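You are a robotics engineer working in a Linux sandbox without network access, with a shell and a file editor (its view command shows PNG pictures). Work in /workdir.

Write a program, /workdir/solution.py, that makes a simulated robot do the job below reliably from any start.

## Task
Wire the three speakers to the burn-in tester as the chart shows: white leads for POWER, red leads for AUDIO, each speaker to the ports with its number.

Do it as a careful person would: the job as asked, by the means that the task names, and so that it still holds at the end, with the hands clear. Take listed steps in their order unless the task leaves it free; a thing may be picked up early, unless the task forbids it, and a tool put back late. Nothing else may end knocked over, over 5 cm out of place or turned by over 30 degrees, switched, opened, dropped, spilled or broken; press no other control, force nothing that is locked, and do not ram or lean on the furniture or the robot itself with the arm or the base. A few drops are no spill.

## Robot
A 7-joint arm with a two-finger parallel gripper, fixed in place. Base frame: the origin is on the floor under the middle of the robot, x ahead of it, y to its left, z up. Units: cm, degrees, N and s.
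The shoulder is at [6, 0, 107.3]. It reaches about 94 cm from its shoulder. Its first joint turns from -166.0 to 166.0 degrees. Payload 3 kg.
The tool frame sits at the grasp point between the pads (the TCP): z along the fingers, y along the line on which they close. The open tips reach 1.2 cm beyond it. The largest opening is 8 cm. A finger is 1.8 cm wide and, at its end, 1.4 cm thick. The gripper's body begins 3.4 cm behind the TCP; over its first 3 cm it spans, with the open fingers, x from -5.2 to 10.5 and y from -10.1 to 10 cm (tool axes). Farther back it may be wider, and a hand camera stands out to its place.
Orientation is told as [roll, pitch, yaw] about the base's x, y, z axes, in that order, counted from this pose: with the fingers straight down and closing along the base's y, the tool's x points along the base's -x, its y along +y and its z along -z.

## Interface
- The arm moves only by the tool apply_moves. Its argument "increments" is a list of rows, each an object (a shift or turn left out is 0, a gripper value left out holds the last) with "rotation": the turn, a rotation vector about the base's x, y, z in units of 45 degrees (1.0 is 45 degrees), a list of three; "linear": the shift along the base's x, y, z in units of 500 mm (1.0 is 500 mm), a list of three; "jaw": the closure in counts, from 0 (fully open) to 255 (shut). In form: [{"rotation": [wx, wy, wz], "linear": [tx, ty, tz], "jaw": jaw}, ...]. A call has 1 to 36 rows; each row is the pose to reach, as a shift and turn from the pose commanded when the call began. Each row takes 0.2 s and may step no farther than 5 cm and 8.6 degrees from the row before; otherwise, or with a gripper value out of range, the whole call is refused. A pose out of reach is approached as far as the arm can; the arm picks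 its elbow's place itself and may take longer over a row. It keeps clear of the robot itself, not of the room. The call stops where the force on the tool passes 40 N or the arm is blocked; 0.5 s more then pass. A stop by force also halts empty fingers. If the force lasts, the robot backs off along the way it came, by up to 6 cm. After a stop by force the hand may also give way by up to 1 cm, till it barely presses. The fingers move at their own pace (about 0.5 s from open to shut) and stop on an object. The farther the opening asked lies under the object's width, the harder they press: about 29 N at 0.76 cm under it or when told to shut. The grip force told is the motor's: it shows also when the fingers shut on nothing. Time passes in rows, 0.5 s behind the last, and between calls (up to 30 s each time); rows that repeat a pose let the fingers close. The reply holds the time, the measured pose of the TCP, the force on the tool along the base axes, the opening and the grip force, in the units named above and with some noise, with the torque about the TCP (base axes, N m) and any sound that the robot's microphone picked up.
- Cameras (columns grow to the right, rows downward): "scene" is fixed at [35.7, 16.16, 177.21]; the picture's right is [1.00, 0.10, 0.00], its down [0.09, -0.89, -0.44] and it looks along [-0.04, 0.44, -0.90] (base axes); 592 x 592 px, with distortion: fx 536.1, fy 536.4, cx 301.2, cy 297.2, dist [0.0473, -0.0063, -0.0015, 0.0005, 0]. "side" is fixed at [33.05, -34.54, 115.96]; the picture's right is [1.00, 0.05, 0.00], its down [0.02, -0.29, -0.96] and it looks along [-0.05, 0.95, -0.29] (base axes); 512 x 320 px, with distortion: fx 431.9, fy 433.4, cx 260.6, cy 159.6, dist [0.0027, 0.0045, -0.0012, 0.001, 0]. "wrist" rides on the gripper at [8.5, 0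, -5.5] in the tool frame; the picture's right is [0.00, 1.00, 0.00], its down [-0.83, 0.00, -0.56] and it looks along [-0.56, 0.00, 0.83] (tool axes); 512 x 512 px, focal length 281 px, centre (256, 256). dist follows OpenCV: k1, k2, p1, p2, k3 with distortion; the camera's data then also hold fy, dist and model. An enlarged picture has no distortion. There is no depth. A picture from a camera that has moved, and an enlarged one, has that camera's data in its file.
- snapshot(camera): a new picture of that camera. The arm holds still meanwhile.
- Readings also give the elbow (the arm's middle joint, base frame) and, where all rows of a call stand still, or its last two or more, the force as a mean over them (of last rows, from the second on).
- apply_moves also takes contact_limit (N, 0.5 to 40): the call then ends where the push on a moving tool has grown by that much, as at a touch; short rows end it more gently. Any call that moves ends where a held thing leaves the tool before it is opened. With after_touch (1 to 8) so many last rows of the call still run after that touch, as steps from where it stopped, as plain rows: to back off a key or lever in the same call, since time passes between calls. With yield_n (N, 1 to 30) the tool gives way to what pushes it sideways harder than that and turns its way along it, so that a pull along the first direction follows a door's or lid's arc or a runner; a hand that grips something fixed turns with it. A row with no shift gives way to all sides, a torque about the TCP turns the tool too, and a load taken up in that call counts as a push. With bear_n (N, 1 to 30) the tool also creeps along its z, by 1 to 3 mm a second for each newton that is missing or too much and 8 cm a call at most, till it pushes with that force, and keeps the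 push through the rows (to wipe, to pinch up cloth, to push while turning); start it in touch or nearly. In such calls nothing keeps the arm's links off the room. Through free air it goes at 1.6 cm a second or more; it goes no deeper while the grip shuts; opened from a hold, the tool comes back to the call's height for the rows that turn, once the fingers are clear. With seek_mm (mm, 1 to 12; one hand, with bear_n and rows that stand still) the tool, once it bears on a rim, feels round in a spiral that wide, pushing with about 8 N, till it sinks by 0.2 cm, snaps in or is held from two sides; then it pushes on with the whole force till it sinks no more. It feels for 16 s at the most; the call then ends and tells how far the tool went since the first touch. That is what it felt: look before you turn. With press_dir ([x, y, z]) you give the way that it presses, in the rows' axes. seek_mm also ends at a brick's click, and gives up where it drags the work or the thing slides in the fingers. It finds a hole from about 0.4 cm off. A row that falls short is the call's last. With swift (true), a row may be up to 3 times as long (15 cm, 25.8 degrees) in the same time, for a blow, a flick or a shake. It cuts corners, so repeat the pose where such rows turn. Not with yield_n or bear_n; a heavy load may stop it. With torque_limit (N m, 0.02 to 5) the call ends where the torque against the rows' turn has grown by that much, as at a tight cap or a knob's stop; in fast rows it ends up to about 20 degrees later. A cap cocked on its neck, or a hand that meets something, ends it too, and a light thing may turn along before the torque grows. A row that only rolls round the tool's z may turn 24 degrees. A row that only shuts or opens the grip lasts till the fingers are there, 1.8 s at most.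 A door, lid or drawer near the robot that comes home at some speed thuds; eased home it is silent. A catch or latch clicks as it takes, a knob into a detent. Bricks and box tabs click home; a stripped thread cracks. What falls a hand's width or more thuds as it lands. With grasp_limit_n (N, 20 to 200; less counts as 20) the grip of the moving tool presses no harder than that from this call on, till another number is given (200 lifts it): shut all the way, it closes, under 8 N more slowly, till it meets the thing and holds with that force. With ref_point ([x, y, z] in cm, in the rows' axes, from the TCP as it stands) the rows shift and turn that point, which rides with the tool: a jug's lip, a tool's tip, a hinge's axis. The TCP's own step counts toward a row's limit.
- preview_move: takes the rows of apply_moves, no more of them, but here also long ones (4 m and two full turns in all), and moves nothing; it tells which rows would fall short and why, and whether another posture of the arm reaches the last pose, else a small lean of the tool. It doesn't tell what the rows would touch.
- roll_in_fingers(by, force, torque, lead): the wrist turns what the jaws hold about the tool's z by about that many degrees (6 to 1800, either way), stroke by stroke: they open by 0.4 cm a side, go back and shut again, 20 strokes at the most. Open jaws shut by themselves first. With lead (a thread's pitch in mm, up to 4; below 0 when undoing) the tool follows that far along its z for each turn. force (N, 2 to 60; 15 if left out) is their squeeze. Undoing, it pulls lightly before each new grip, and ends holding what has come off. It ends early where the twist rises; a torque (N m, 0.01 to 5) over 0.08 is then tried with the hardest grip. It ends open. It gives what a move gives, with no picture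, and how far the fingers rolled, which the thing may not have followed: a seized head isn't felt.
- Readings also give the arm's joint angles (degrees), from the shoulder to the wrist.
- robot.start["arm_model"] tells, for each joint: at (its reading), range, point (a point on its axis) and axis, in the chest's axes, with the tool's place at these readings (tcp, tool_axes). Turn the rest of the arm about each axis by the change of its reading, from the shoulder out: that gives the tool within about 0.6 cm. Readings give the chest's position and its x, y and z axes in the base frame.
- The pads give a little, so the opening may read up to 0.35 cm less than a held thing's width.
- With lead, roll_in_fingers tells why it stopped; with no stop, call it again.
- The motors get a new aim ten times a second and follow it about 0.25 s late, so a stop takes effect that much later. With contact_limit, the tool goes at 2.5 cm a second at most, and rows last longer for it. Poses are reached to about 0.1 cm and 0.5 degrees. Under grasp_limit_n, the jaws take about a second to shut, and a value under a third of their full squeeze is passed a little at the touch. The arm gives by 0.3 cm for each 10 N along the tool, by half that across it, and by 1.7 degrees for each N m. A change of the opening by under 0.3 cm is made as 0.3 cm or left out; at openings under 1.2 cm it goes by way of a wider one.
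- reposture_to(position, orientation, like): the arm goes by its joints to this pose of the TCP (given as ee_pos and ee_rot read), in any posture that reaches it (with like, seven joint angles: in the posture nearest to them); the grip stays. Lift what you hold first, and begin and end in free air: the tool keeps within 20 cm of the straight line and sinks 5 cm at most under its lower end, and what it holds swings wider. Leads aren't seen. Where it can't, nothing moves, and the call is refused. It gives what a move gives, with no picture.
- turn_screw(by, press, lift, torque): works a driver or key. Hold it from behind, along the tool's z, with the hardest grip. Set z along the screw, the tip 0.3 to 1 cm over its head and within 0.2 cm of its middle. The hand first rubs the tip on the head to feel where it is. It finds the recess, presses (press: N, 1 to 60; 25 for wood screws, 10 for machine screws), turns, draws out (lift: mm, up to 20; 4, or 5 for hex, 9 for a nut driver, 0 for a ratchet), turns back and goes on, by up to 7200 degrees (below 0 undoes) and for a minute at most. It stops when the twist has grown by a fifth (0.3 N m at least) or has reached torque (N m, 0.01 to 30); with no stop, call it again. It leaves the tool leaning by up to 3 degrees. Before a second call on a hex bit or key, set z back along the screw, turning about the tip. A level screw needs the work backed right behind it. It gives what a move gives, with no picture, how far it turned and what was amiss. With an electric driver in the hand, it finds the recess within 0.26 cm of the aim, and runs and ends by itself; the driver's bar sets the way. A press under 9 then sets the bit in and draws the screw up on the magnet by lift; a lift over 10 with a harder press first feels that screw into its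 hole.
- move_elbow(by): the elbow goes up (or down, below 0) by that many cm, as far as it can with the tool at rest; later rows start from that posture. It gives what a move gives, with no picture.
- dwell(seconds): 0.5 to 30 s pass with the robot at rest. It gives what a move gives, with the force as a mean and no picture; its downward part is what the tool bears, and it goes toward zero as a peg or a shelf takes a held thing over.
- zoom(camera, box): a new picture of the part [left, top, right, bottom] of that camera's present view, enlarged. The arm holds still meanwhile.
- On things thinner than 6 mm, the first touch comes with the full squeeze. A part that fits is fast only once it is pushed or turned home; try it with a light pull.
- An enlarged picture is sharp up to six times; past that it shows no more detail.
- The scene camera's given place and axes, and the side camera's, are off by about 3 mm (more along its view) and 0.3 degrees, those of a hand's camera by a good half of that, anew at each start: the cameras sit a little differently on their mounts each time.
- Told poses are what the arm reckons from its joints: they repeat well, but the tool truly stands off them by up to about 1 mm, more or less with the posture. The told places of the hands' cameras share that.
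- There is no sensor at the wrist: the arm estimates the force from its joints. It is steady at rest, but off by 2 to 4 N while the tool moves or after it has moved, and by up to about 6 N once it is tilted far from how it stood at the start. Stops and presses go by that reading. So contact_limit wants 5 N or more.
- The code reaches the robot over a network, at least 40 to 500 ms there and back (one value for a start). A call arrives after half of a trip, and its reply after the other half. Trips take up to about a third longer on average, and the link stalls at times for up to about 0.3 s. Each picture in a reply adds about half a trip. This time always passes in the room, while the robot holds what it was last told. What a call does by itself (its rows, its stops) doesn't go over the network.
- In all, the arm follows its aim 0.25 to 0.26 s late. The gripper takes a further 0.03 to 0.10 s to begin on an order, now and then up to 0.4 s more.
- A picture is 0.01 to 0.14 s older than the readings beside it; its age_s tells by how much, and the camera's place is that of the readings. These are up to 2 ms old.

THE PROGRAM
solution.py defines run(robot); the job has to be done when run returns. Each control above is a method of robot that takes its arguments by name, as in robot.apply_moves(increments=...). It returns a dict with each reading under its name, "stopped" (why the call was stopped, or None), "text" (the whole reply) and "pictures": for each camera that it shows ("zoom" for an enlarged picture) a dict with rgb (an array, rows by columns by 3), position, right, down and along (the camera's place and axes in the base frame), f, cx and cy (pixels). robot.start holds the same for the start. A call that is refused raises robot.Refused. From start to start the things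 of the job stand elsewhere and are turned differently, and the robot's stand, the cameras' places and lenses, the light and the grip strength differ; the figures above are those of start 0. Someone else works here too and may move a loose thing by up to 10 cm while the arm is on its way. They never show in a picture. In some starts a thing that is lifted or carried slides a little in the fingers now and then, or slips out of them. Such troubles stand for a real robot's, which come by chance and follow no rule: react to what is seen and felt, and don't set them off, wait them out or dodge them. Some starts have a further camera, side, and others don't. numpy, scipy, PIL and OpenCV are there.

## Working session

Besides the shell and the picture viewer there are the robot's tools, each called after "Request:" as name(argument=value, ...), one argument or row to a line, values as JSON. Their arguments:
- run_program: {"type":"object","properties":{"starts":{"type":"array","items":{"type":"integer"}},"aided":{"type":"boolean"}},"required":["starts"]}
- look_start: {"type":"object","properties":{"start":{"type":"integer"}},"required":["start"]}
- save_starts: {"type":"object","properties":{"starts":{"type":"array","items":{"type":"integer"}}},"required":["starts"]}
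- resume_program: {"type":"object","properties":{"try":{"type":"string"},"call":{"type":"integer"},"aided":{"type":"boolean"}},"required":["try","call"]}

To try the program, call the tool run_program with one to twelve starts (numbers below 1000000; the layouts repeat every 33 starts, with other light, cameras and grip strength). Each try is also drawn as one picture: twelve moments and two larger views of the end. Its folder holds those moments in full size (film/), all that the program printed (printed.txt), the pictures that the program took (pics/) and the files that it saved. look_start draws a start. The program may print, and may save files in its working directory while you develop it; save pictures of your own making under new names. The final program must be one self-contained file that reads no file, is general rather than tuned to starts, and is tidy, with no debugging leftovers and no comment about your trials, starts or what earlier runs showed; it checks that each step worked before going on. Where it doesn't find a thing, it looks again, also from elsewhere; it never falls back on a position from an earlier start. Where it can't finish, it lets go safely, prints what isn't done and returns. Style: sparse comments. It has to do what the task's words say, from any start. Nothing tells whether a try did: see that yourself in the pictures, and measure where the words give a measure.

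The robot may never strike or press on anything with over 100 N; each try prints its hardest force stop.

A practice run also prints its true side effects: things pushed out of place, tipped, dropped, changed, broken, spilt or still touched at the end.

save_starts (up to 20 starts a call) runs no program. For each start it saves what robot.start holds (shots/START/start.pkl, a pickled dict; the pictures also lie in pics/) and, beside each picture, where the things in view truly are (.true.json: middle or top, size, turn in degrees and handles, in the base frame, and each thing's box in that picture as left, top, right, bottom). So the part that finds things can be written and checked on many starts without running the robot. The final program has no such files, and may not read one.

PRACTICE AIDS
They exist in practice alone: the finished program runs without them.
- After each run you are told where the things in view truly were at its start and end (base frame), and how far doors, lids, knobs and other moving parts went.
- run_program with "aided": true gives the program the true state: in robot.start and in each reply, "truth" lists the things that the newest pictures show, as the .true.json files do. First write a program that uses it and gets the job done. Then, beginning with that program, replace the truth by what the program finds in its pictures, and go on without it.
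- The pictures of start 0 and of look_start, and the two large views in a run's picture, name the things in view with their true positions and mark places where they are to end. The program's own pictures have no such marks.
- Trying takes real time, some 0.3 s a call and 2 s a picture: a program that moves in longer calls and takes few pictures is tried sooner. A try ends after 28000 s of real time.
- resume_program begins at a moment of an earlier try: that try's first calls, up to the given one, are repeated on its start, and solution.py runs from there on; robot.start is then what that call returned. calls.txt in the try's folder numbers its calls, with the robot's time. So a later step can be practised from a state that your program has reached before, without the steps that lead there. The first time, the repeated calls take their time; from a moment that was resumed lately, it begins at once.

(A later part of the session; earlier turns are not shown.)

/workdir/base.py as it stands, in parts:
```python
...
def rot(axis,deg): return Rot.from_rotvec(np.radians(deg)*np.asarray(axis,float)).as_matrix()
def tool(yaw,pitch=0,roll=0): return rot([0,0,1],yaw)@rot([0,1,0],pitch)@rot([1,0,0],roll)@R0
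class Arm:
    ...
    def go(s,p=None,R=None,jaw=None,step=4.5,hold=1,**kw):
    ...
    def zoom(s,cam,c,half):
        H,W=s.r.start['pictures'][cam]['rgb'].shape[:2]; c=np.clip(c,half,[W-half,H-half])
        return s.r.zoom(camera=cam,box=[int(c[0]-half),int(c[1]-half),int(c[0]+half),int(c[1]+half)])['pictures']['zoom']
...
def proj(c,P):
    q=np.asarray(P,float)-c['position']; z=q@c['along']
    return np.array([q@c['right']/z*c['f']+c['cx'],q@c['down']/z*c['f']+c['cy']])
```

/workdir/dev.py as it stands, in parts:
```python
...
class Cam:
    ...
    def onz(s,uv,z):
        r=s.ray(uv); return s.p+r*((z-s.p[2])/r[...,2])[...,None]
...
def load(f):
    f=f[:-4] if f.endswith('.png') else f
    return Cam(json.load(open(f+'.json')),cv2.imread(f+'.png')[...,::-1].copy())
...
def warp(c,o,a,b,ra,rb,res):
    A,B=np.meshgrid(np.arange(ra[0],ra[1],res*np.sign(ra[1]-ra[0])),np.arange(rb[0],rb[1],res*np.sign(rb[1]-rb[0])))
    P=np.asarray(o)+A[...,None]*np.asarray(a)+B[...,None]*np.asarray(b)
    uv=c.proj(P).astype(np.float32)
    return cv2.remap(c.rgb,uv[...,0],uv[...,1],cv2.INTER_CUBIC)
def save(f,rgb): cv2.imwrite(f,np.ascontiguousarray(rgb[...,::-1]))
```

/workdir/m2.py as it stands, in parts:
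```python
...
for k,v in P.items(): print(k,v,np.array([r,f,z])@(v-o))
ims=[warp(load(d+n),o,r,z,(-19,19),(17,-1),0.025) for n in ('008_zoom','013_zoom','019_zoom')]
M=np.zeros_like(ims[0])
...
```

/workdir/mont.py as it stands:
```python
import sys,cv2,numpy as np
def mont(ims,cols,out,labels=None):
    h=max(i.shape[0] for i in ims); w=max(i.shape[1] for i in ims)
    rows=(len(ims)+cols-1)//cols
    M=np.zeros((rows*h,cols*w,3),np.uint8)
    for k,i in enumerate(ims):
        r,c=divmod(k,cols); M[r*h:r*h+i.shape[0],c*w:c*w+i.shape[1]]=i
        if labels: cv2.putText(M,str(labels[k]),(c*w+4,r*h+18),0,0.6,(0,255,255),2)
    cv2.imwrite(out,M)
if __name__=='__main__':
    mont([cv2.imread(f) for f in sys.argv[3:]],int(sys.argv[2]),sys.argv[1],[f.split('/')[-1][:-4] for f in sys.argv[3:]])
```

View /workdir/v/a.png

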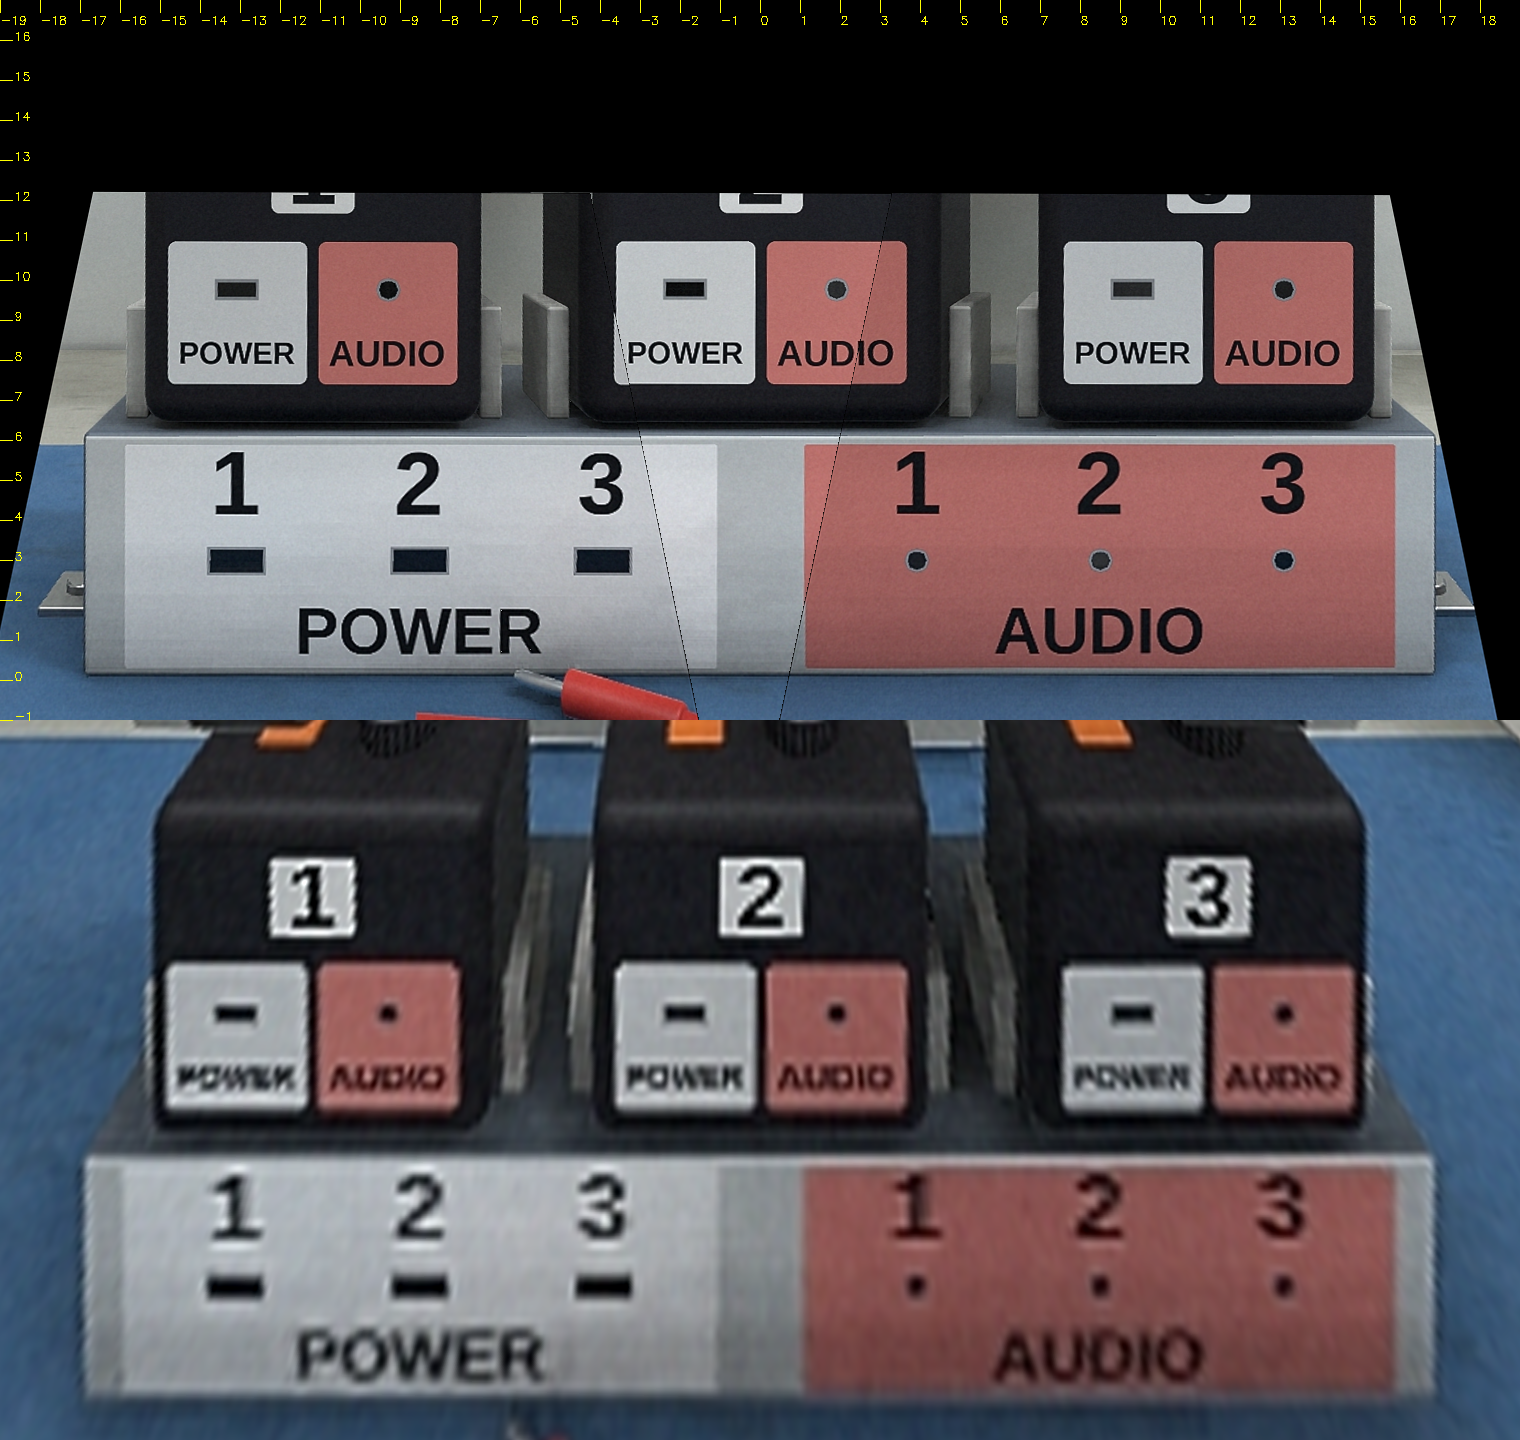

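View /workdir/v/b.png

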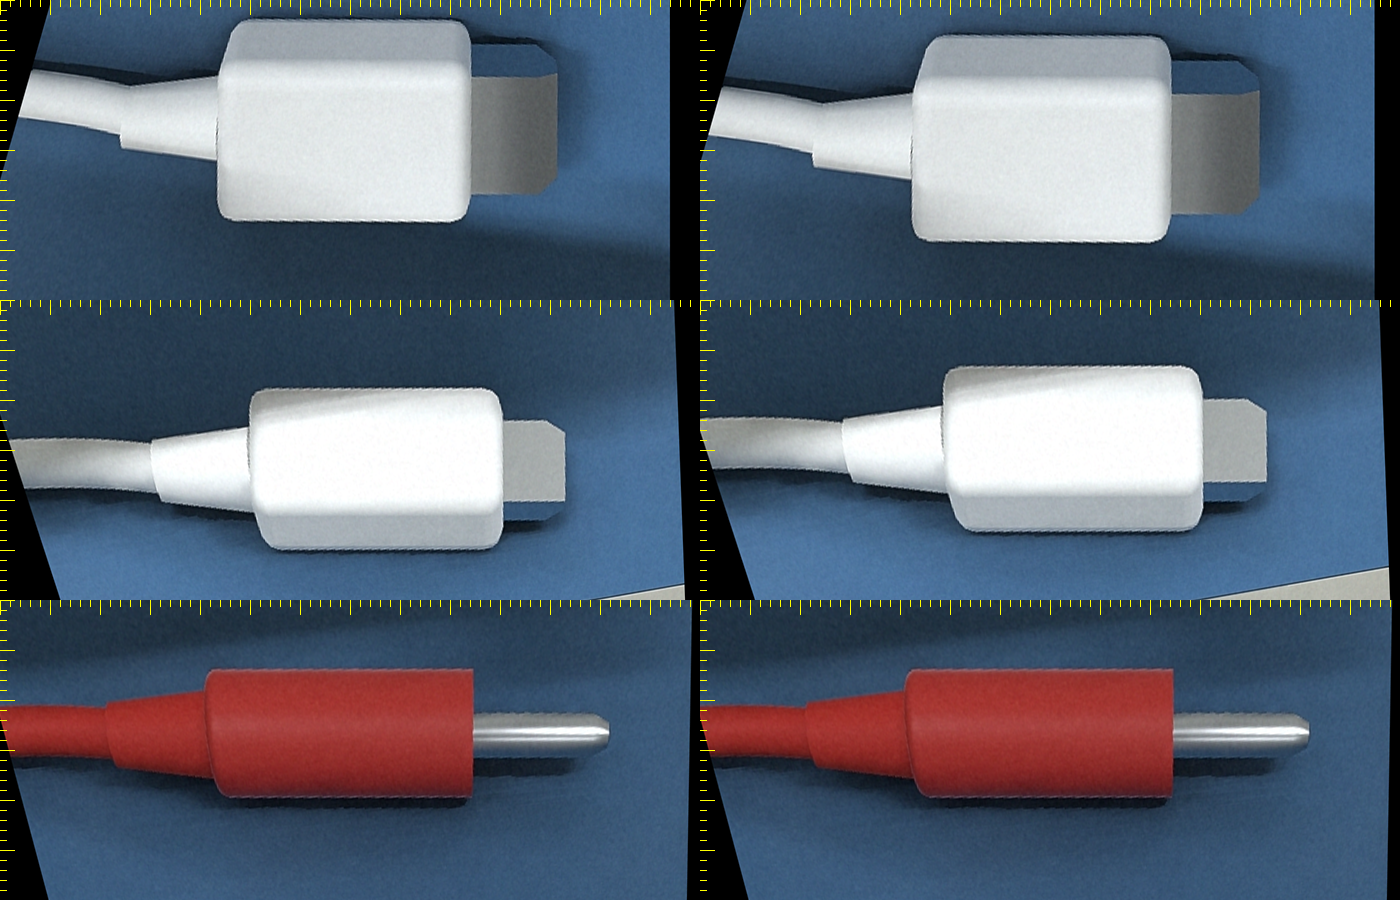

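```bash
cd /workdir; cat > m3.py <<'E'
from dev import *
import itertools
out={}
for s in range(40):
    for cam in ('scene','side','wrist'):
        c=load(f'shots/{s}/pics/000_{cam}'); h=cv2.cvtColor(c.rgb,cv2.COLOR_RGB2HSV)
        m=((h[...,0]>7)&(h[...,0]<20)&(h[...,1]>140)&(h[...,2]>110)).astype(np.uint8)
        N,L,S,C=cv2.connectedComponentsWithStats(m)
        P=[c.onz(C[i],89.3) for i in range(1,N) if S[i,4]>8]
        best=None
        for a,b,e in itertools.permutations(P,3):
            err=abs(np.linalg.norm(a-e)-22.4)+np.linalg.norm(a+e-2*b)
            r=(e-a)/np.linalg.norm(e-a); f=np.cross([0,0,1],r)
            if f@b>0 and err<3 and (best is None or err<best[0]): best=(err,b,r,f)
        if best: break
    if not best: print(s,'none'); continue
    err,b,r,f=best; o=b+1.7*r-2.9*f; o[2]=74
    out[s]=(o,r,f)
    t=json.load(open(f'shots/{s}/pics/000_scene.true.json'))['things']
    sh=np.array([r,f])@(np.array([6,0,0])-o)
    print(s,cam,round(err,1),o[:2].round(1),'yaw',round(np.degrees(np.arctan2(f[1],f[0]))),'shoulder',sh.round(0),' '.join('%s(%d,%d)'%(x['name'][0],*(np.array([r,f])@(np.array(x['centre'])-o))) for x in t if 'plug' in x['name']))
pickle.dump(out,open('frames.pkl','wb'))
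E
python3 m3.py
```

```text
0 scene 0.0 [42.3 62.6] yaw 45 shoulder [ 19. -70.] w(-22,-10) s(7,-6) r(-3,-1) r(21,-19) w(-28,-17) s(1,-22) r(-7,-2) r(23,-6) w(-28,-3) s(1,-5)
1 scene 0.1 [42.7 54.7] yaw 45 shoulder [ 13. -65.] w(-34,-20) s(-4,-23) r(12,-12) r(43,-12) w(-33,-16) s(-2,-16) r(-4,-9) r(26,-9) w(-29,0) s(0,-6)
2 scene 0.1 [38.3 58.7] yaw 45 shoulder [ 19. -64.] w(-30,-20) s(0,-21) r(13,-4) r(41,-12) w(-32,-15) s(-2,-17) r(3,-16) r(34,-21) w(-27,-5) s(2,-3)
3 scene 0.2 [74.3 19.5] yaw 0 shoulder [ 20. -68.] w(-33,-22) s(-3,-22) r(5,-18) r(36,-18) w(-31,-8) s(-1,-2) r(-6,-15) r(24,-14) w(-25,-1) s(4,-7)
4 scene 0.2 [34.7 62.1] yaw 45 shoulder [ 24. -64.] w(-35,-20) s(-5,-21) r(0,-17) r(31,-19) w(-35,-16) s(-5,-15) r(12,-1) r(42,-8) w(-28,-12) s(0,-3)
5 scene 0.2 [39.8 66.2] yaw 45 shoulder [ 23. -71.] w(-26,-20) s(4,-23) r(3,-19) r(33,-23) w(-33,-19) s(-3,-19) r(-9,-8) r(21,-9) w(-22,-3) s(7,-3)
6 scene 0.1 [63.3  9.1] yaw 0 shoulder [  9. -57.] w(-29,-21) s(0,-21) r(12,-17) r(43,-11) w(-20,-17) s(4,-1) r(-1,0) r(28,-5) w(-32,-5) s(-3,-10)
7 scene 0.2 [74.5 24. ] yaw 0 shoulder [ 24. -69.] w(-15,-18) s(9,-8) r(2,-21) r(33,-21) w(-32,-7) s(-2,-3) r(-4,-15) r(26,-14) w(-34,-2) s(-4,-8)
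8 scene 0.2 [59.3 29.2] yaw 0 shoulder [ 29. -53.] w(-32,-20) s(-2,-22) r(11,-19) r(41,-17) w(-35,-16) s(-4,-16) r(-7,-3) r(22,-9) w(-29,-9) s(0,-7)
9 scene 0.2 [31.1 65.7] yaw 45 shoulder [ 28. -64.] w(-25,-19) s(4,-22) r(15,-18) r(44,-10) w(-32,-15) s(-2,-17) r(-3,-2) r(27,-2) w(-25,-1) s(4,-6)
10 scene 0.2 [ 54.7 -34.5] yaw -45 shoulder [ 10. -59.] w(-31,-22) s(-1,-21) r(4,-17) r(35,-16) w(-22,-6) s(7,-2) r(-4,-7) r(26,-5) w(-33,5) s(-4,-2)
11 scene 0.2 [59.2 24.3] yaw 0 shoulder [ 24. -53.] w(-35,-20) s(-5,-23) r(-9,-7) r(21,-8) w(-35,-17) s(-4,-16) r(2,-15) r(33,-15) w(-20,-2) s(9,-6)
12 scene 0.3 [31.8 51.8] yaw 45 shoulder [ 19. -55.] w(-28,-20) s(1,-23) r(3,-20) r(34,-19) w(-29,-9) s(0,-4) r(-6,-10) r(23,-2) w(-35,-17) s(-5,-15)
13 scene 0.1 [27.9 55.2] yaw 45 shoulder [ 24. -54.] w(-28,-23) s(1,-22) r(11,-7) r(41,-11) w(-32,-17) s(-1,-16) r(0,-19) r(29,-17) w(-31,-1) s(-3,-10)
14 scene 0.2 [73.8 24. ] yaw 0 shoulder [ 24. -68.] w(-26,-11) s(3,-6) r(2,-19) r(33,-21) w(-25,-23) s(5,-22) r(6,-15) r(37,-14) w(-33,-11) s(-3,-5)
15 scene 0.3 [32.  59.1] yaw 45 shoulder [ 23. -60.] w(-35,-23) s(-5,-20) r(-7,-9) r(22,-9) w(-33,-17) s(-3,-17) r(6,-15) r(36,-19) w(-35,-8) s(-5,-12)
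16 scene 0.1 [32.  65.5] yaw 45 shoulder [ 28. -65.] w(-31,-21) s(-1,-23) r(8,-20) r(39,-18) w(-32,-16) s(-2,-16) r(-8,-4) r(22,-5) w(-21,-13) s(6,-2)
17 scene 0.1 [39.7 58.4] yaw 45 shoulder [ 18. -65.] w(-34,-21) s(-4,-22) r(0,-19) r(30,-19) w(-24,-23) s(5,-23) r(-6,-2) r(23,-5) w(-25,-6) s(4,-7)
18 none
19 scene 0.2 [38.8 51.8] yaw 45 shoulder [ 14. -60.] w(-32,-23) s(-2,-22) r(13,-18) r(42,-10) w(-22,-7) s(7,-5) r(5,-16) r(36,-18) w(-34,-6) s(-4,-14)
20 scene 0.2 [32.  58.4] yaw 45 shoulder [ 23. -60.] w(-29,-23) s(1,-23) r(9,-20) r(39,-13) w(-23,-2) s(6,-7) r(-9,0) r(21,0) w(-31,0) s(-2,-7)
21 scene 0.3 [31.3 58.1] yaw 45 shoulder [ 23. -59.] w(-26,-20) s(3,-22) r(2,-17) r(33,-17) w(-20,-4) s(9,-6) r(7,-22) r(19,0) w(-24,-10) s(4,-2)
22 scene 0.2 [49.4 62.7] yaw 45 shoulder [ 14. -75.] w(-28,-21) s(1,-22) r(17,-2) r(43,-18) w(-31,-5) s(-3,-16) r(2,-14) r(33,-17) w(-32,-11) s(-2,-11)
23 scene 0.2 [39.3 59.3] yaw 45 shoulder [ 18. -65.] w(-32,-22) s(-2,-24) r(13,-4) r(42,-14) w(-32,-17) s(-2,-17) r(-4,-9) r(26,-10) w(-26,-3) s(3,-2)
24 scene 0.2 [68.4  9.5] yaw 0 shoulder [  9. -62.] w(-19,-14) s(10,-12) r(-5,-10) r(24,-7) w(-32,-16) s(-2,-17) r(2,-22) r(32,-16) w(-28,-1) s(1,-3)
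25 scene 0.2 [35.1 48.4] yaw 45 shoulder [ 14. -55.] w(-30,-23) s(0,-22) r(11,-18) r(40,-9) w(-33,-17) s(-3,-17) r(-4,-2) r(20,-20) w(-26,-7) s(3,-4)
26 scene 0.4 [68.2 24.7] yaw 0 shoulder [ 25. -62.] w(-33,-20) s(-3,-20) r(11,-18) r(41,-13) w(-31,-16) s(-1,-16) r(-9,-8) r(20,-1) w(-35,-10) s(-5,-11)
27 scene 0.3 [73.1 24.2] yaw 0 shoulder [ 24. -67.] w(-23,-9) s(6,-5) r(3,-18) r(33,-18) w(-23,-22) s(6,-21) r(2,-15) r(33,-14) w(-35,-7) s(-5,-6)
28 scene 0.1 [63.7 28.9] yaw 0 shoulder [ 29. -58.] w(-35,-22) s(-5,-22) r(-8,-10) r(22,-7) w(-28,-16) s(-3,0) r(-1,-18) r(28,-15) w(-23,-7) s(6,-4)
29 scene 0.4 [42.3 62.4] yaw 45 shoulder [ 18. -70.] w(-33,-20) s(-3,-23) r(2,-19) r(33,-21) w(-32,-17) s(-2,-17) r(-3,-6) r(26,-14) w(-24,1) s(5,-4)
30 scene 0.3 [38.8 51.5] yaw 45 shoulder [ 13. -60.] w(-33,-21) s(-3,-20) r(5,-18) r(36,-17) w(-32,-9) s(-3,-4) r(9,-12) r(40,-11) w(-33,-13) s(-3,-13)
31 scene 0.3 [64.2 29.3] yaw 0 shoulder [ 29. -58.] w(-34,-23) s(-4,-23) r(12,-18) r(42,-13) w(-33,-18) s(-3,-18) r(-3,-8) r(26,-13) w(-23,0) s(5,-7)
32 scene 0.1 [59.2 29.3] yaw 0 shoulder [ 29. -53.] w(-31,-23) s(-1,-21) r(7,-20) r(38,-18) w(-33,-17) s(-2,-18) r(-1,-15) r(29,-16) w(-33,0) s(-5,-11)
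33 scene 0.3 [42.3 62.5] yaw 45 shoulder [ 18. -70.] w(-22,-10) s(7,-6) r(-3,-1) r(20,-19) w(-28,-17) s(1,-22) r(-7,-2) r(23,-6) w(-28,-3) s(1,-5)
34 scene 0.1 [41.9 55.5] yaw 45 shoulder [ 14. -65.] w(-33,-20) s(-3,-23) r(13,-12) r(44,-12) w(-31,-16) s(-1,-16) r(-3,-9) r(27,-9) w(-28,0) s(0,-6)
35 scene 0.2 [38.9 58.9] yaw 45 shoulder [ 19. -65.] w(-30,-20) s(0,-22) r(13,-4) r(41,-12) w(-32,-16) s(-2,-18) r(3,-17) r(33,-22) w(-27,-5) s(2,-4)
36 scene 0.2 [74. 19.] yaw 0 shoulder [ 19. -68.] w(-34,-22) s(-3,-22) r(5,-18) r(36,-18) w(-31,-8) s(-2,-2) r(-7,-14) r(23,-13) w(-25,0) s(3,-7)
37 scene 0.1 [35.2 61.9] yaw 45 shoulder [ 23. -64.] w(-36,-20) s(-6,-21) r(0,-17) r(30,-19) w(-36,-17) s(-6,-16) r(11,-2) r(41,-8) w(-29,-12) s(0,-3)
38 scene 0.1 [39.1 65.1] yaw 45 shoulder [ 23. -69.] w(-26,-19) s(3,-21) r(2,-17) r(33,-21) w(-33,-18) s(-3,-18) r(-9,-7) r(21,-8) w(-23,-1) s(6,-1)
39 scene 0.2 [63.9  8.7] yaw 0 shoulder [  9. -58.] w(-29,-22) s(0,-22) r(12,-17) r(42,-12) w(-21,-17) s(3,-1) r(-1,-1) r(28,-6) w(-33,-5) s(-3,-11)
```

```bash
cd /workdir; cat base.py > solution.py; cat >> solution.py <<'E'
def run(robot):
    a=Arm(robot)
    f=np.array([.7071,.7071,0]); r=np.array([.7071,-.7071,0]); z=np.array([0,0,1.])
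    o=np.array([39.7,58.4,74.])
    s=robot.start['pictures']['side']; print(s['position'],s['along'])
    P=o-f*25+z*26
    d=P+z*6-s['position']; d/=np.linalg.norm(d)
    yaw=np.degrees(np.arctan2(d[1],d[0]))-90; yaw=(yaw+90)%180-90
    y=d*np.sign(d@tool(yaw)[:,1]); zz=-z-y*(-z@y); zz/=np.linalg.norm(zz); R=np.c_[np.cross(y,zz),y,zz]
    a.go(P,R,jaw=200); a.zoom('side',proj(s,P-zz*8),70); a.zoom('side',proj(s,P-zz*3),45); a.zoom('side',proj(s,P),25)
    a.zoom('wrist',(256,370),60)
    print(json.dumps([a.p.tolist(),a.R.tolist()]))
    R2=R@rot([0,0,1],-90)
    a.go(P,R2); a.zoom('side',proj(s,P-zz*8),70); a.zoom('side',proj(s,P),25)
    print(json.dumps([a.p.tolist(),a.R.tolist()]))
    P=o-f*14-r*10
    a.go(P+z*15,tool(45))
    for t in (0,-20,-26,-30,-34,-38,-44,20,35,42,48,54,60):
        a.go(P+z*8,tool(135,t)); a.go(P+z*(5 if -35<t<45 else 7))
        d=a.go(P+z*0.3,contact_limit=7,step=0.3,hold=0); print('TILT',t,a.p[2]-74, d['wrist_torque'])
        if t==0: print(d['text'])
        a.go(P+z*8)
E
```

```text
(no output)
```

Request:
run_program(
  starts=[17],
)

```text
start 17: the program ran to its end; ended at 103 s after 61 calls; force stops 0; side effects: none; picture: runs/005_start17/film.png
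truly, at the start (base frame, cm): white power lead middle [10.6, 56.4, 74.2]; wide white plug middle [0.4, 67.6, 74.4], turned 42.0 degrees; slim white plug middle [20.7, 45.2, 74.4], turned -138.0 degrees; red audio lead middle [36.3, 34.2, 74.2]; red plug middle [25.7, 45.3, 74.5], turned 43.0 degrees; red plug middle [46.9, 22.9, 74.5], turned -137.0 degrees; white power lead middle [16.3, 48.0, 74.2]; wide white plug middle [5.6, 58.7, 74.4], turned 45.0 degrees; slim white plug middle [26.9, 37.4, 74.4], turned -135.0 degrees; red audio lead middle [43.0, 50.0, 74.3]; red plug middle [33.2, 61.6, 74.5], turned 51.0 degrees; red plug middle [52.1, 37.8, 74.5], turned -136.0 degrees; white power lead middle [27.3, 60.6, 74.2]; wide white plug middle [17.2, 71.8, 74.4], turned 42.0 degrees; slim white plug middle [37.5, 49.5, 74.4], turned -137.0 degrees; red audio lead middle [46.0, 46.9, 74.4]
truly, at the end (base frame, cm): white power lead middle [10.6, 56.4, 74.2]; wide white plug middle [0.4, 67.6, 74.4], turned 42.0 degrees; slim white plug middle [20.7, 45.2, 74.4], turned -138.0 degrees; red audio lead middle [36.3, 34.2, 74.2]; red plug middle [25.7, 45.3, 74.5], turned 43.0 degrees; red plug middle [46.9, 22.9, 74.5], turned -137.0 degrees; white power lead middle [16.3, 48.0, 74.2]; wide white plug middle [5.6, 58.7, 74.4], turned 45.0 degrees; slim white plug middle [26.9, 37.4, 74.4], turned -135.0 degrees; red audio lead middle [43.0, 50.0, 74.3]; red plug middle [33.2, 61.6, 74.5], turned 51.0 degrees; red plug middle [52.1, 37.8, 74.5], turned -136.0 degrees; white power lead middle [27.3, 60.6, 74.2]; wide white plug middle [17.2, 71.8, 74.4], turned 42.0 degrees; slim white plug middle [37.5, 49.5, 74.4], turned -137.0 degrees; red audio lead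 middle [46.0, 46.9, 74.4]
3 55.57 82.  ] err [-0.03  0.03  0.01] [ 0.2  0.1 -0. ] F [-0.5, 2.2, 0.1] w 1.76 0.1 None t 73.9 []
go [22.73 55.57 79.  ] err [-0.01  0.01 -0.06] [ 0.1  0.1 -0.1] F [-0.2, 1.0, -0.3] w 1.76 0.1 None t 74.8 []
go [22.73 55.57 74.3 ] err [-0.05  0.06  1.26] [ 0.2  0.1 -0. ] F [-0.2, 1.8, 1.5] w 1.78 0.1 stopped in row 14: the force on the tool changed by as much as was asked; the commanded pose now lies on the row's line, as far along as the tool got t 78.2 []
TILT 42 1.5600000000000023 [-0.23, 0.12, 0.11]
go [22.73 55.57 82.  ] err [ 0.06 -0.08  0.01] [ 0.1  0.1 -0. ] F [0.2, 2.9, -0.5] w 1.76 0.1 None t 79.4 []
go [22.73 55.57 82.  ] err [ 0.01 -0.06  0.01] [-0.1  0.3 -0.2] F [0.2, 2.8, -0.4] w 1.76 0.0 None t 80.4 []
go [22.73 55.57 81.  ] err [ 0.04 -0.   -0.01] [-0.1  0.2 -0.1] F [1.2, 3.4, 0.1] w 1.76 0.1 None t 81.4 []
go [22.73 55.57 74.3 ] err [ 0.08 -0.    1.25] [-0.1  0.2 -0.1] F [0.3, 1.1, 1.2] w 1.76 0.0 stopped in row 21: the force on the tool changed by as much as was asked; the commanded pose now lies on the row's line, as far along as the tool got t 86.1 []
TILT 48 1.5499999999999972 [-0.12, 0.19, -0.06]
go [22.73 55.57 82.  ] err [-0.02 -0.03  0.02] [-0.   0.  -0.1] F [-0.9, 1.1, 0.1] w 1.76 0.2 None t 87.3 []
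go [22.73 55.57 82.  ] err [-0.04 -0.07  0.04] [ 0.1  0.  -0. ] F [1.3, 0.8, -0.4] w 1.76 0.2 None t 88.3 []
go [22.73 55.57 81.  ] err [-0.04 -0.07 -0.02] [0.1 0.  0.1] F [0.8, 1.2, -0.8] w 1.76 0.0 None t 89.3 []
go [22.73 55.57 74.3 ] err [-0.06  0.02  1.28] [0.3 0.3 0.1] F [1.7, 1.0, 1.8] w 1.76 0.1 stopped in row 21: the force on the tool changed by as much as was asked; the commanded pose now lies on the row's line, as far along as the tool got t 94.0 []
TILT 54 1.5799999999999983 [-0.21, 0.47, -0.16]
go [22.73 55.57 82.  ] err [ 0.03 -0.03  0.06] [-0.4 -0.2  0. ] F [0.0, 1.4, -1.5] w 1.76 0.0 None t 95.2 []
go [22.73 55.57 82.  ] err [ 0.   -0.03  0.05] [-0.5 -0.2  0.1] F [-0.3, 2.4, 0.5] w 1.76 0.0 None t 96.2 []
go [22.73 55.57 81.  ] err [ 0.   -0.04 -0.01] [-0.5 -0.2  0. ] F [0.2, 2.1, 1.6] w 1.76 0.1 None t 97.1 []
go [22.73 55.57 74.3 ] err [-0.04 -0.05  2.05] [-0.3 -0.1  0.1] F [-0.2, 2.5, 0.4] w 1.76 0.0 stopped in row 18: the force on the tool changed by as much as was asked; the commanded pose now lies on the row's line, as far along as the tool got t 101.4 []
TILT 60 2.3499999999999943 [-0.03, 0.27, 0.09]
go [22.73 55.57 82.  ] err [ 0.08 -0.    0.  ] [-0.1 -0.1  0. ] F [-0.2, 2.1, -0.5] w 1.76 0.2 None t 102.6 []
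```

```bash
cd /workdir; head -40 runs/005_start17/printed.txt | cut -c1-250; grep TILT runs/005_start17/printed.txt;  cd runs/005_start17/pics; python3 ../../../mont.py ../../../v/a.png 3 *zoom.png
```

```text
[ 64.8  -22.98 126.78] [-0.39  0.8  -0.45]
go [ 22.02  40.72 100.  ] err [-0.01 -0.04 -0.03] [-0.   0.1  0. ] F [-0.6, 1.2, -1.6] w 1.76 0.0 None t 1.8 []
[[22.01, 40.68, 99.97], [[-0.8300110209146849, -0.5388650160162096, 0.14389648944297578], [-0.5577442594855258, 0.8011005568664838, -0.2171617802449403], [0.001745328365898316, -0.2605041118716927, -0.9654711603806898]]]
go [ 22.02  40.72 100.  ] err [-0.01 -0.03 -0.02] [ 0.   0.2 -0.1] F [-0.9, -0.2, 0.6] w 1.76 0.3 None t 5.4 []
[[22.01, 40.69, 99.98], [[0.5373403020631178, -0.8314819902742641, 0.14107834570998443], [-0.8026693601171884, -0.5555414758763266, -0.21701513060203004], [0.2588190451025207, 0.0033717103525370967, -0.9659199415383853]]]
go [22.73 55.57 89.  ] err [-0.02  0.02  0.01] [ 0.2  0.1 -0.1] F [-0.6, 2.3, -0.9] w 1.76 0.0 None t 8.6 []
go [22.73 55.57 82.  ] err [ 0.02 -0.04 -0.01] [ 0.  -0.1  0.1] F [-0.7, 1.7, -1.0] w 1.76 0.1 None t 11.7 []
go [22.73 55.57 79.  ] err [-0.02 -0.02  0.  ] [-0.  -0.1  0. ] F [-0.2, 1.5, -0.4] w 1.76 0.0 None t 12.7 []
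go [22.73 55.57 74.3 ] err [ 0.07 -0.01  0.99] [-0.  -0.1  0. ] F [0.8, 1.2, 0.8] w 1.76 0.0 stopped in row 15: the force on the tool changed by as much as was asked; the commanded pose now lies on the row's line, as far along as the tool got t 16.3 
TILT 0 1.2900000000000063 [-0.3, 0.28, 0.13]
time_s: 16.3
ee_pos: [22.8, 55.56, 75.29]
ee_rot: [-0.1, 0.1, 135.0]
force: [0.8, 1.2, 0.8]
wrist_torque: [-0.3, 0.28, 0.13]
grip_width: 1.76
grasp_force: 0.0
joint angles: [56.4, 38.9, 15.3, 117.2, -22.0, 26.6, -46.7]
elbow: [18.6, 22.89, 126.9]
joints allow a turn about the tool's z of: [220.0, -190.0]
chest position: [-0.01, -0.0, 107.29]
chest axes: [[1.0, 0.0, 0.0], [0.0, 1.0, 0.0], [0.0, 0.0, 1.0]]
stopped in row 15: the force on the tool changed by as much as was asked; the commanded pose now lies on the row's line, as far along as the tool got
go [22.73 55.57 82.  ] err [-0.1  -0.04 -0.03] [0. 0. 0.] F [-1.0, 1.1, 0.2] w 1.76 0.1 None t 17.5 []
go [22.73 55.57 82.  ] err [-0.09 -0.04 -0.01] [0.  0.3 0.1] F [-0.6, 0.3, 0.4] w 1.76 0.1 None t 18.9 []
go [22.73 55.57 79.  ] err [-0.07 -0.04  0.03] [-0.1  0.3  0.1] F [0.1, -1.1, 0.6] w 1.76 0.0 None t 19.8 []
go [22.73 55.57 74.3 ] err [-0.01 -0.06  1.24] [-0.1  0.3  0.1] F [0.0, -0.5, 1.2] w 1.76 0.1 stopped in row 14: the force on the tool changed by as much as was asked; the commanded pose now lies on the row's line, as far along as the tool got t 23.2
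TILT -20 1.5400000000000063 [0.02, 0.01, -0.1]
go [22.73 55.57 82.  ] err [-0.05  0.03 -0.07] [ 0.1 -0.1 -0. ] F [-1.5, 0.1, 0.3] w 1.76 0.1 None t 24.4 []
go [22.73 55.57 82.  ] err [-0.07  0.01  0.01] [ 0.2 -0.1  0.2] F [-1.1, -1.2, 0.0] w 1.76 0.0 None t 25.4 []
go [22.73 55.57 79.  ] err [-0.09  0.03 -0.05] [ 0.2 -0.1  0.1] F [-0.8, -1.3, -0.5] w 1.76 0.1 None t 26.3 []
go [22.73 55.57 74.3 ] err [-0.07  0.07  1.26] [0.1 0.  0.2] F [0.1, -1.8, 0.1] w 1.78 0.4 stopped in row 14: the force on the tool changed by as much as was asked; the commanded pose now lies on the row's line, as far along as the tool got t 29.7 []
TILT -26 1.5600000000000023 [0.03, 0.18, -0.01]
go [22.73 55.57 82.  ] err [ 0.01 -0.04 -0.03] [-0.  -0.1 -0. ] F [-1.6, -2.4, -0.7] w 1.76 0.0 None t 30.9 []
go [22.73 55.57 82.  ] err [-0.01 -0.03 -0.02] [-0.1 -0.2 -0.2] F [-1.5, -2.3, -1.5] w 1.76 0.0 None t 31.9 []
go [22.73 55.57 79.  ] err [ 0.01 -0.01 -0.04] [-0.1 -0.2 -0.2] F [0.4, -0.9, -0.3] w 1.76 0.1 None t 32.9 []
go [22.73 55.57 74.3 ] err [ 0.05 -0.    1.25] [-0.1 -0.2 -0.2] F [-0.6, -0.3, -0.9] w 1.76 0.0 stopped in row 14: the force on the tool changed by as much as was asked; the commanded pose now lies on the row's line, as far along as the tool got t 36
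TILT -30 1.5499999999999972 [0.02, -0.11, 0.2]
go [22.73 55.57 82.  ] err [-0.03 -0.06 -0.04] [0. 0. 0.] F [-0.8, -0.4, -0.9] w 1.76 0.0 None t 37.4 []
go [22.73 55.57 82.  ] err [-0.03 -0.04 -0.02] [ 0.1  0.1 -0.1] F [-1.3, -0.8, -0.9] w 1.76 0.1 None t 38.4 []
TILT 0 1.2900000000000063 [-0.3, 0.28, 0.13]
TILT -20 1.5400000000000063 [0.02, 0.01, -0.1]
TILT -26 1.5600000000000023 [0.03, 0.18, -0.01]
TILT -30 1.5499999999999972 [0.02, -0.11, 0.2]
TILT -34 1.5900000000000034 [0.2, 0.12, 0.11]
TILT -38 2.049999999999997 [0.01, -0.24, 0.05]
TILT -44 3.1599999999999966 [0.32, -0.05, 0.07]
TILT 20 1.519999999999996 [-0.19, 0.17, 0.1]
TILT 35 1.5600000000000023 [-0.26, 0.13, 0.04]
TILT 42 1.5600000000000023 [-0.23, 0.12, 0.11]
TILT 48 1.5499999999999972 [-0.12, 0.19, -0.06]
TILT 54 1.5799999999999983 [-0.21, 0.47, -0.16]
TILT 60 2.3499999999999943 [-0.03, 0.27, 0.09]
```

View /workdir/v/a.png

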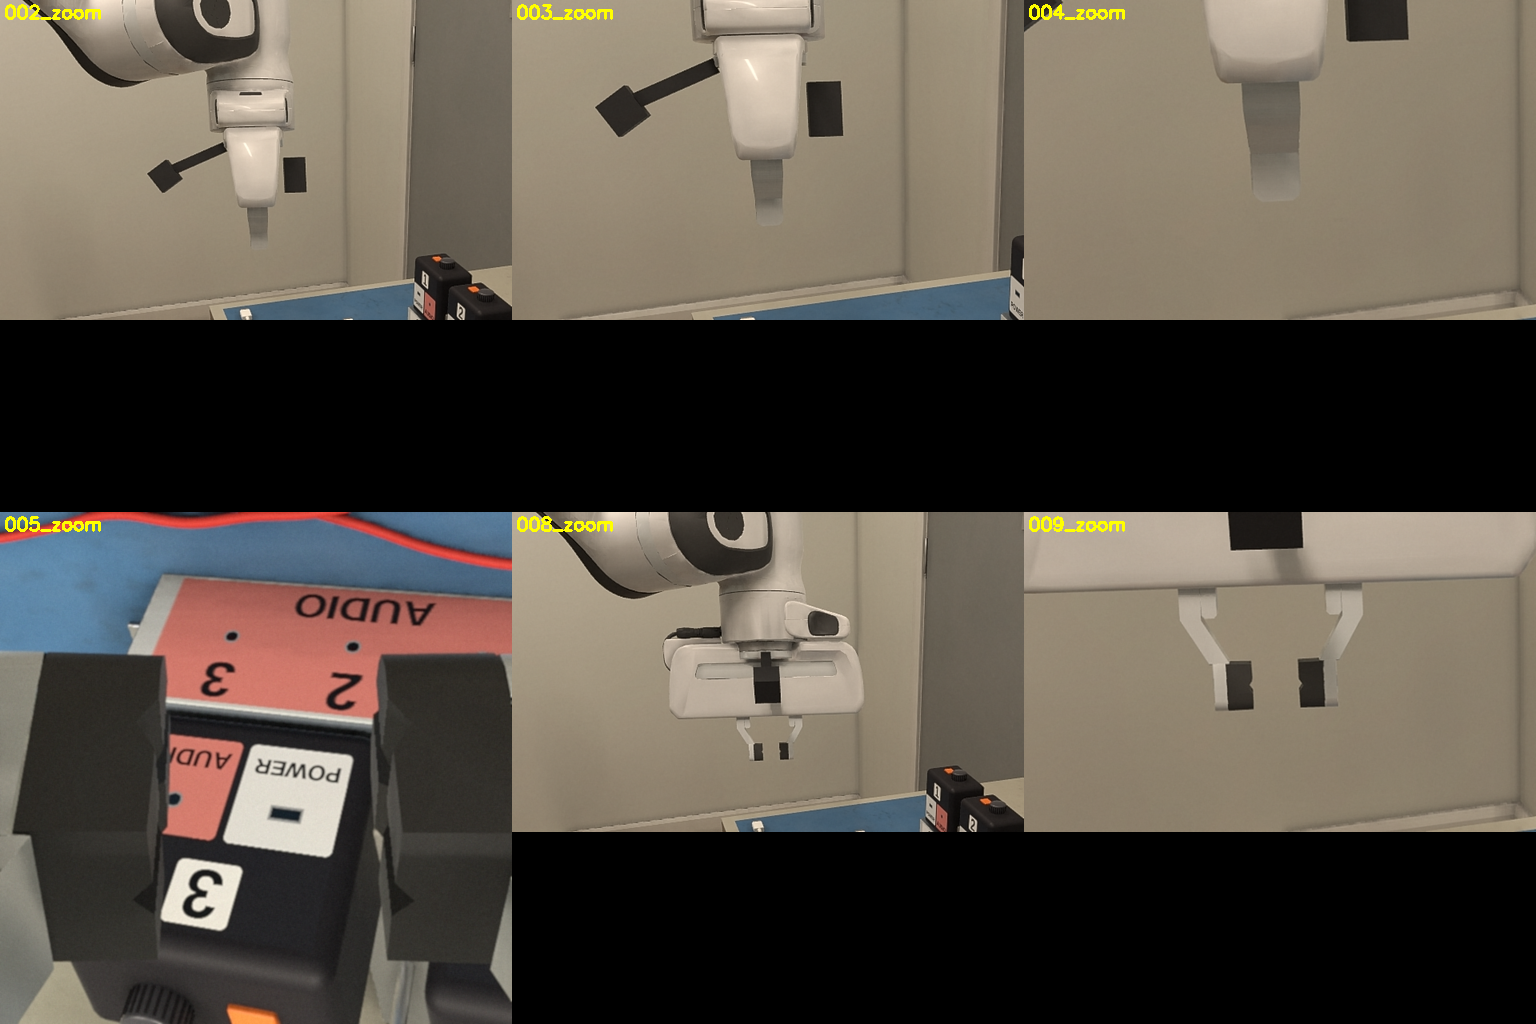

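```bash
cd /workdir; cat > m4.py <<'E'
from dev import *
d='runs/005_start17/'
L=[json.loads(l) for l in open(d+'printed.txt') if l.startswith('[[')]
ims=[]
for n,k,ax,rng,res in (('003_zoom',0,0,(-8,12,-14,3),0.025),('008_zoom',1,1,(-12,12,-14,3),0.025)):
    p,R=map(np.array,L[k]); M=warp(load(d+'pics/'+n),p,R[:,ax],R[:,2],rng[:2],rng[2:],res)
    for x in range(rng[0],rng[1]): cv2.line(M,(int((x-rng[0])/res),0),(int((x-rng[0])/res),2000),(0,0,255) if x==0 else (90,160,160)); cv2.putText(M,str(x),(int((x-rng[0])/res),24),0,.4,(255,255,0))
    for y in range(rng[2],rng[3]): cv2.line(M,(0,int((y-rng[2])/res)),(2000,int((y-rng[2])/res)),(0,0,255) if y==0 else (90,160,160)); cv2.putText(M,str(y),(4,int((y-rng[2])/res)),0,.4,(255,255,0))
    ims.append(M)
save('v/a.png',np.hstack(ims))
E
python3 m4.py
```

```text
(no output)
```

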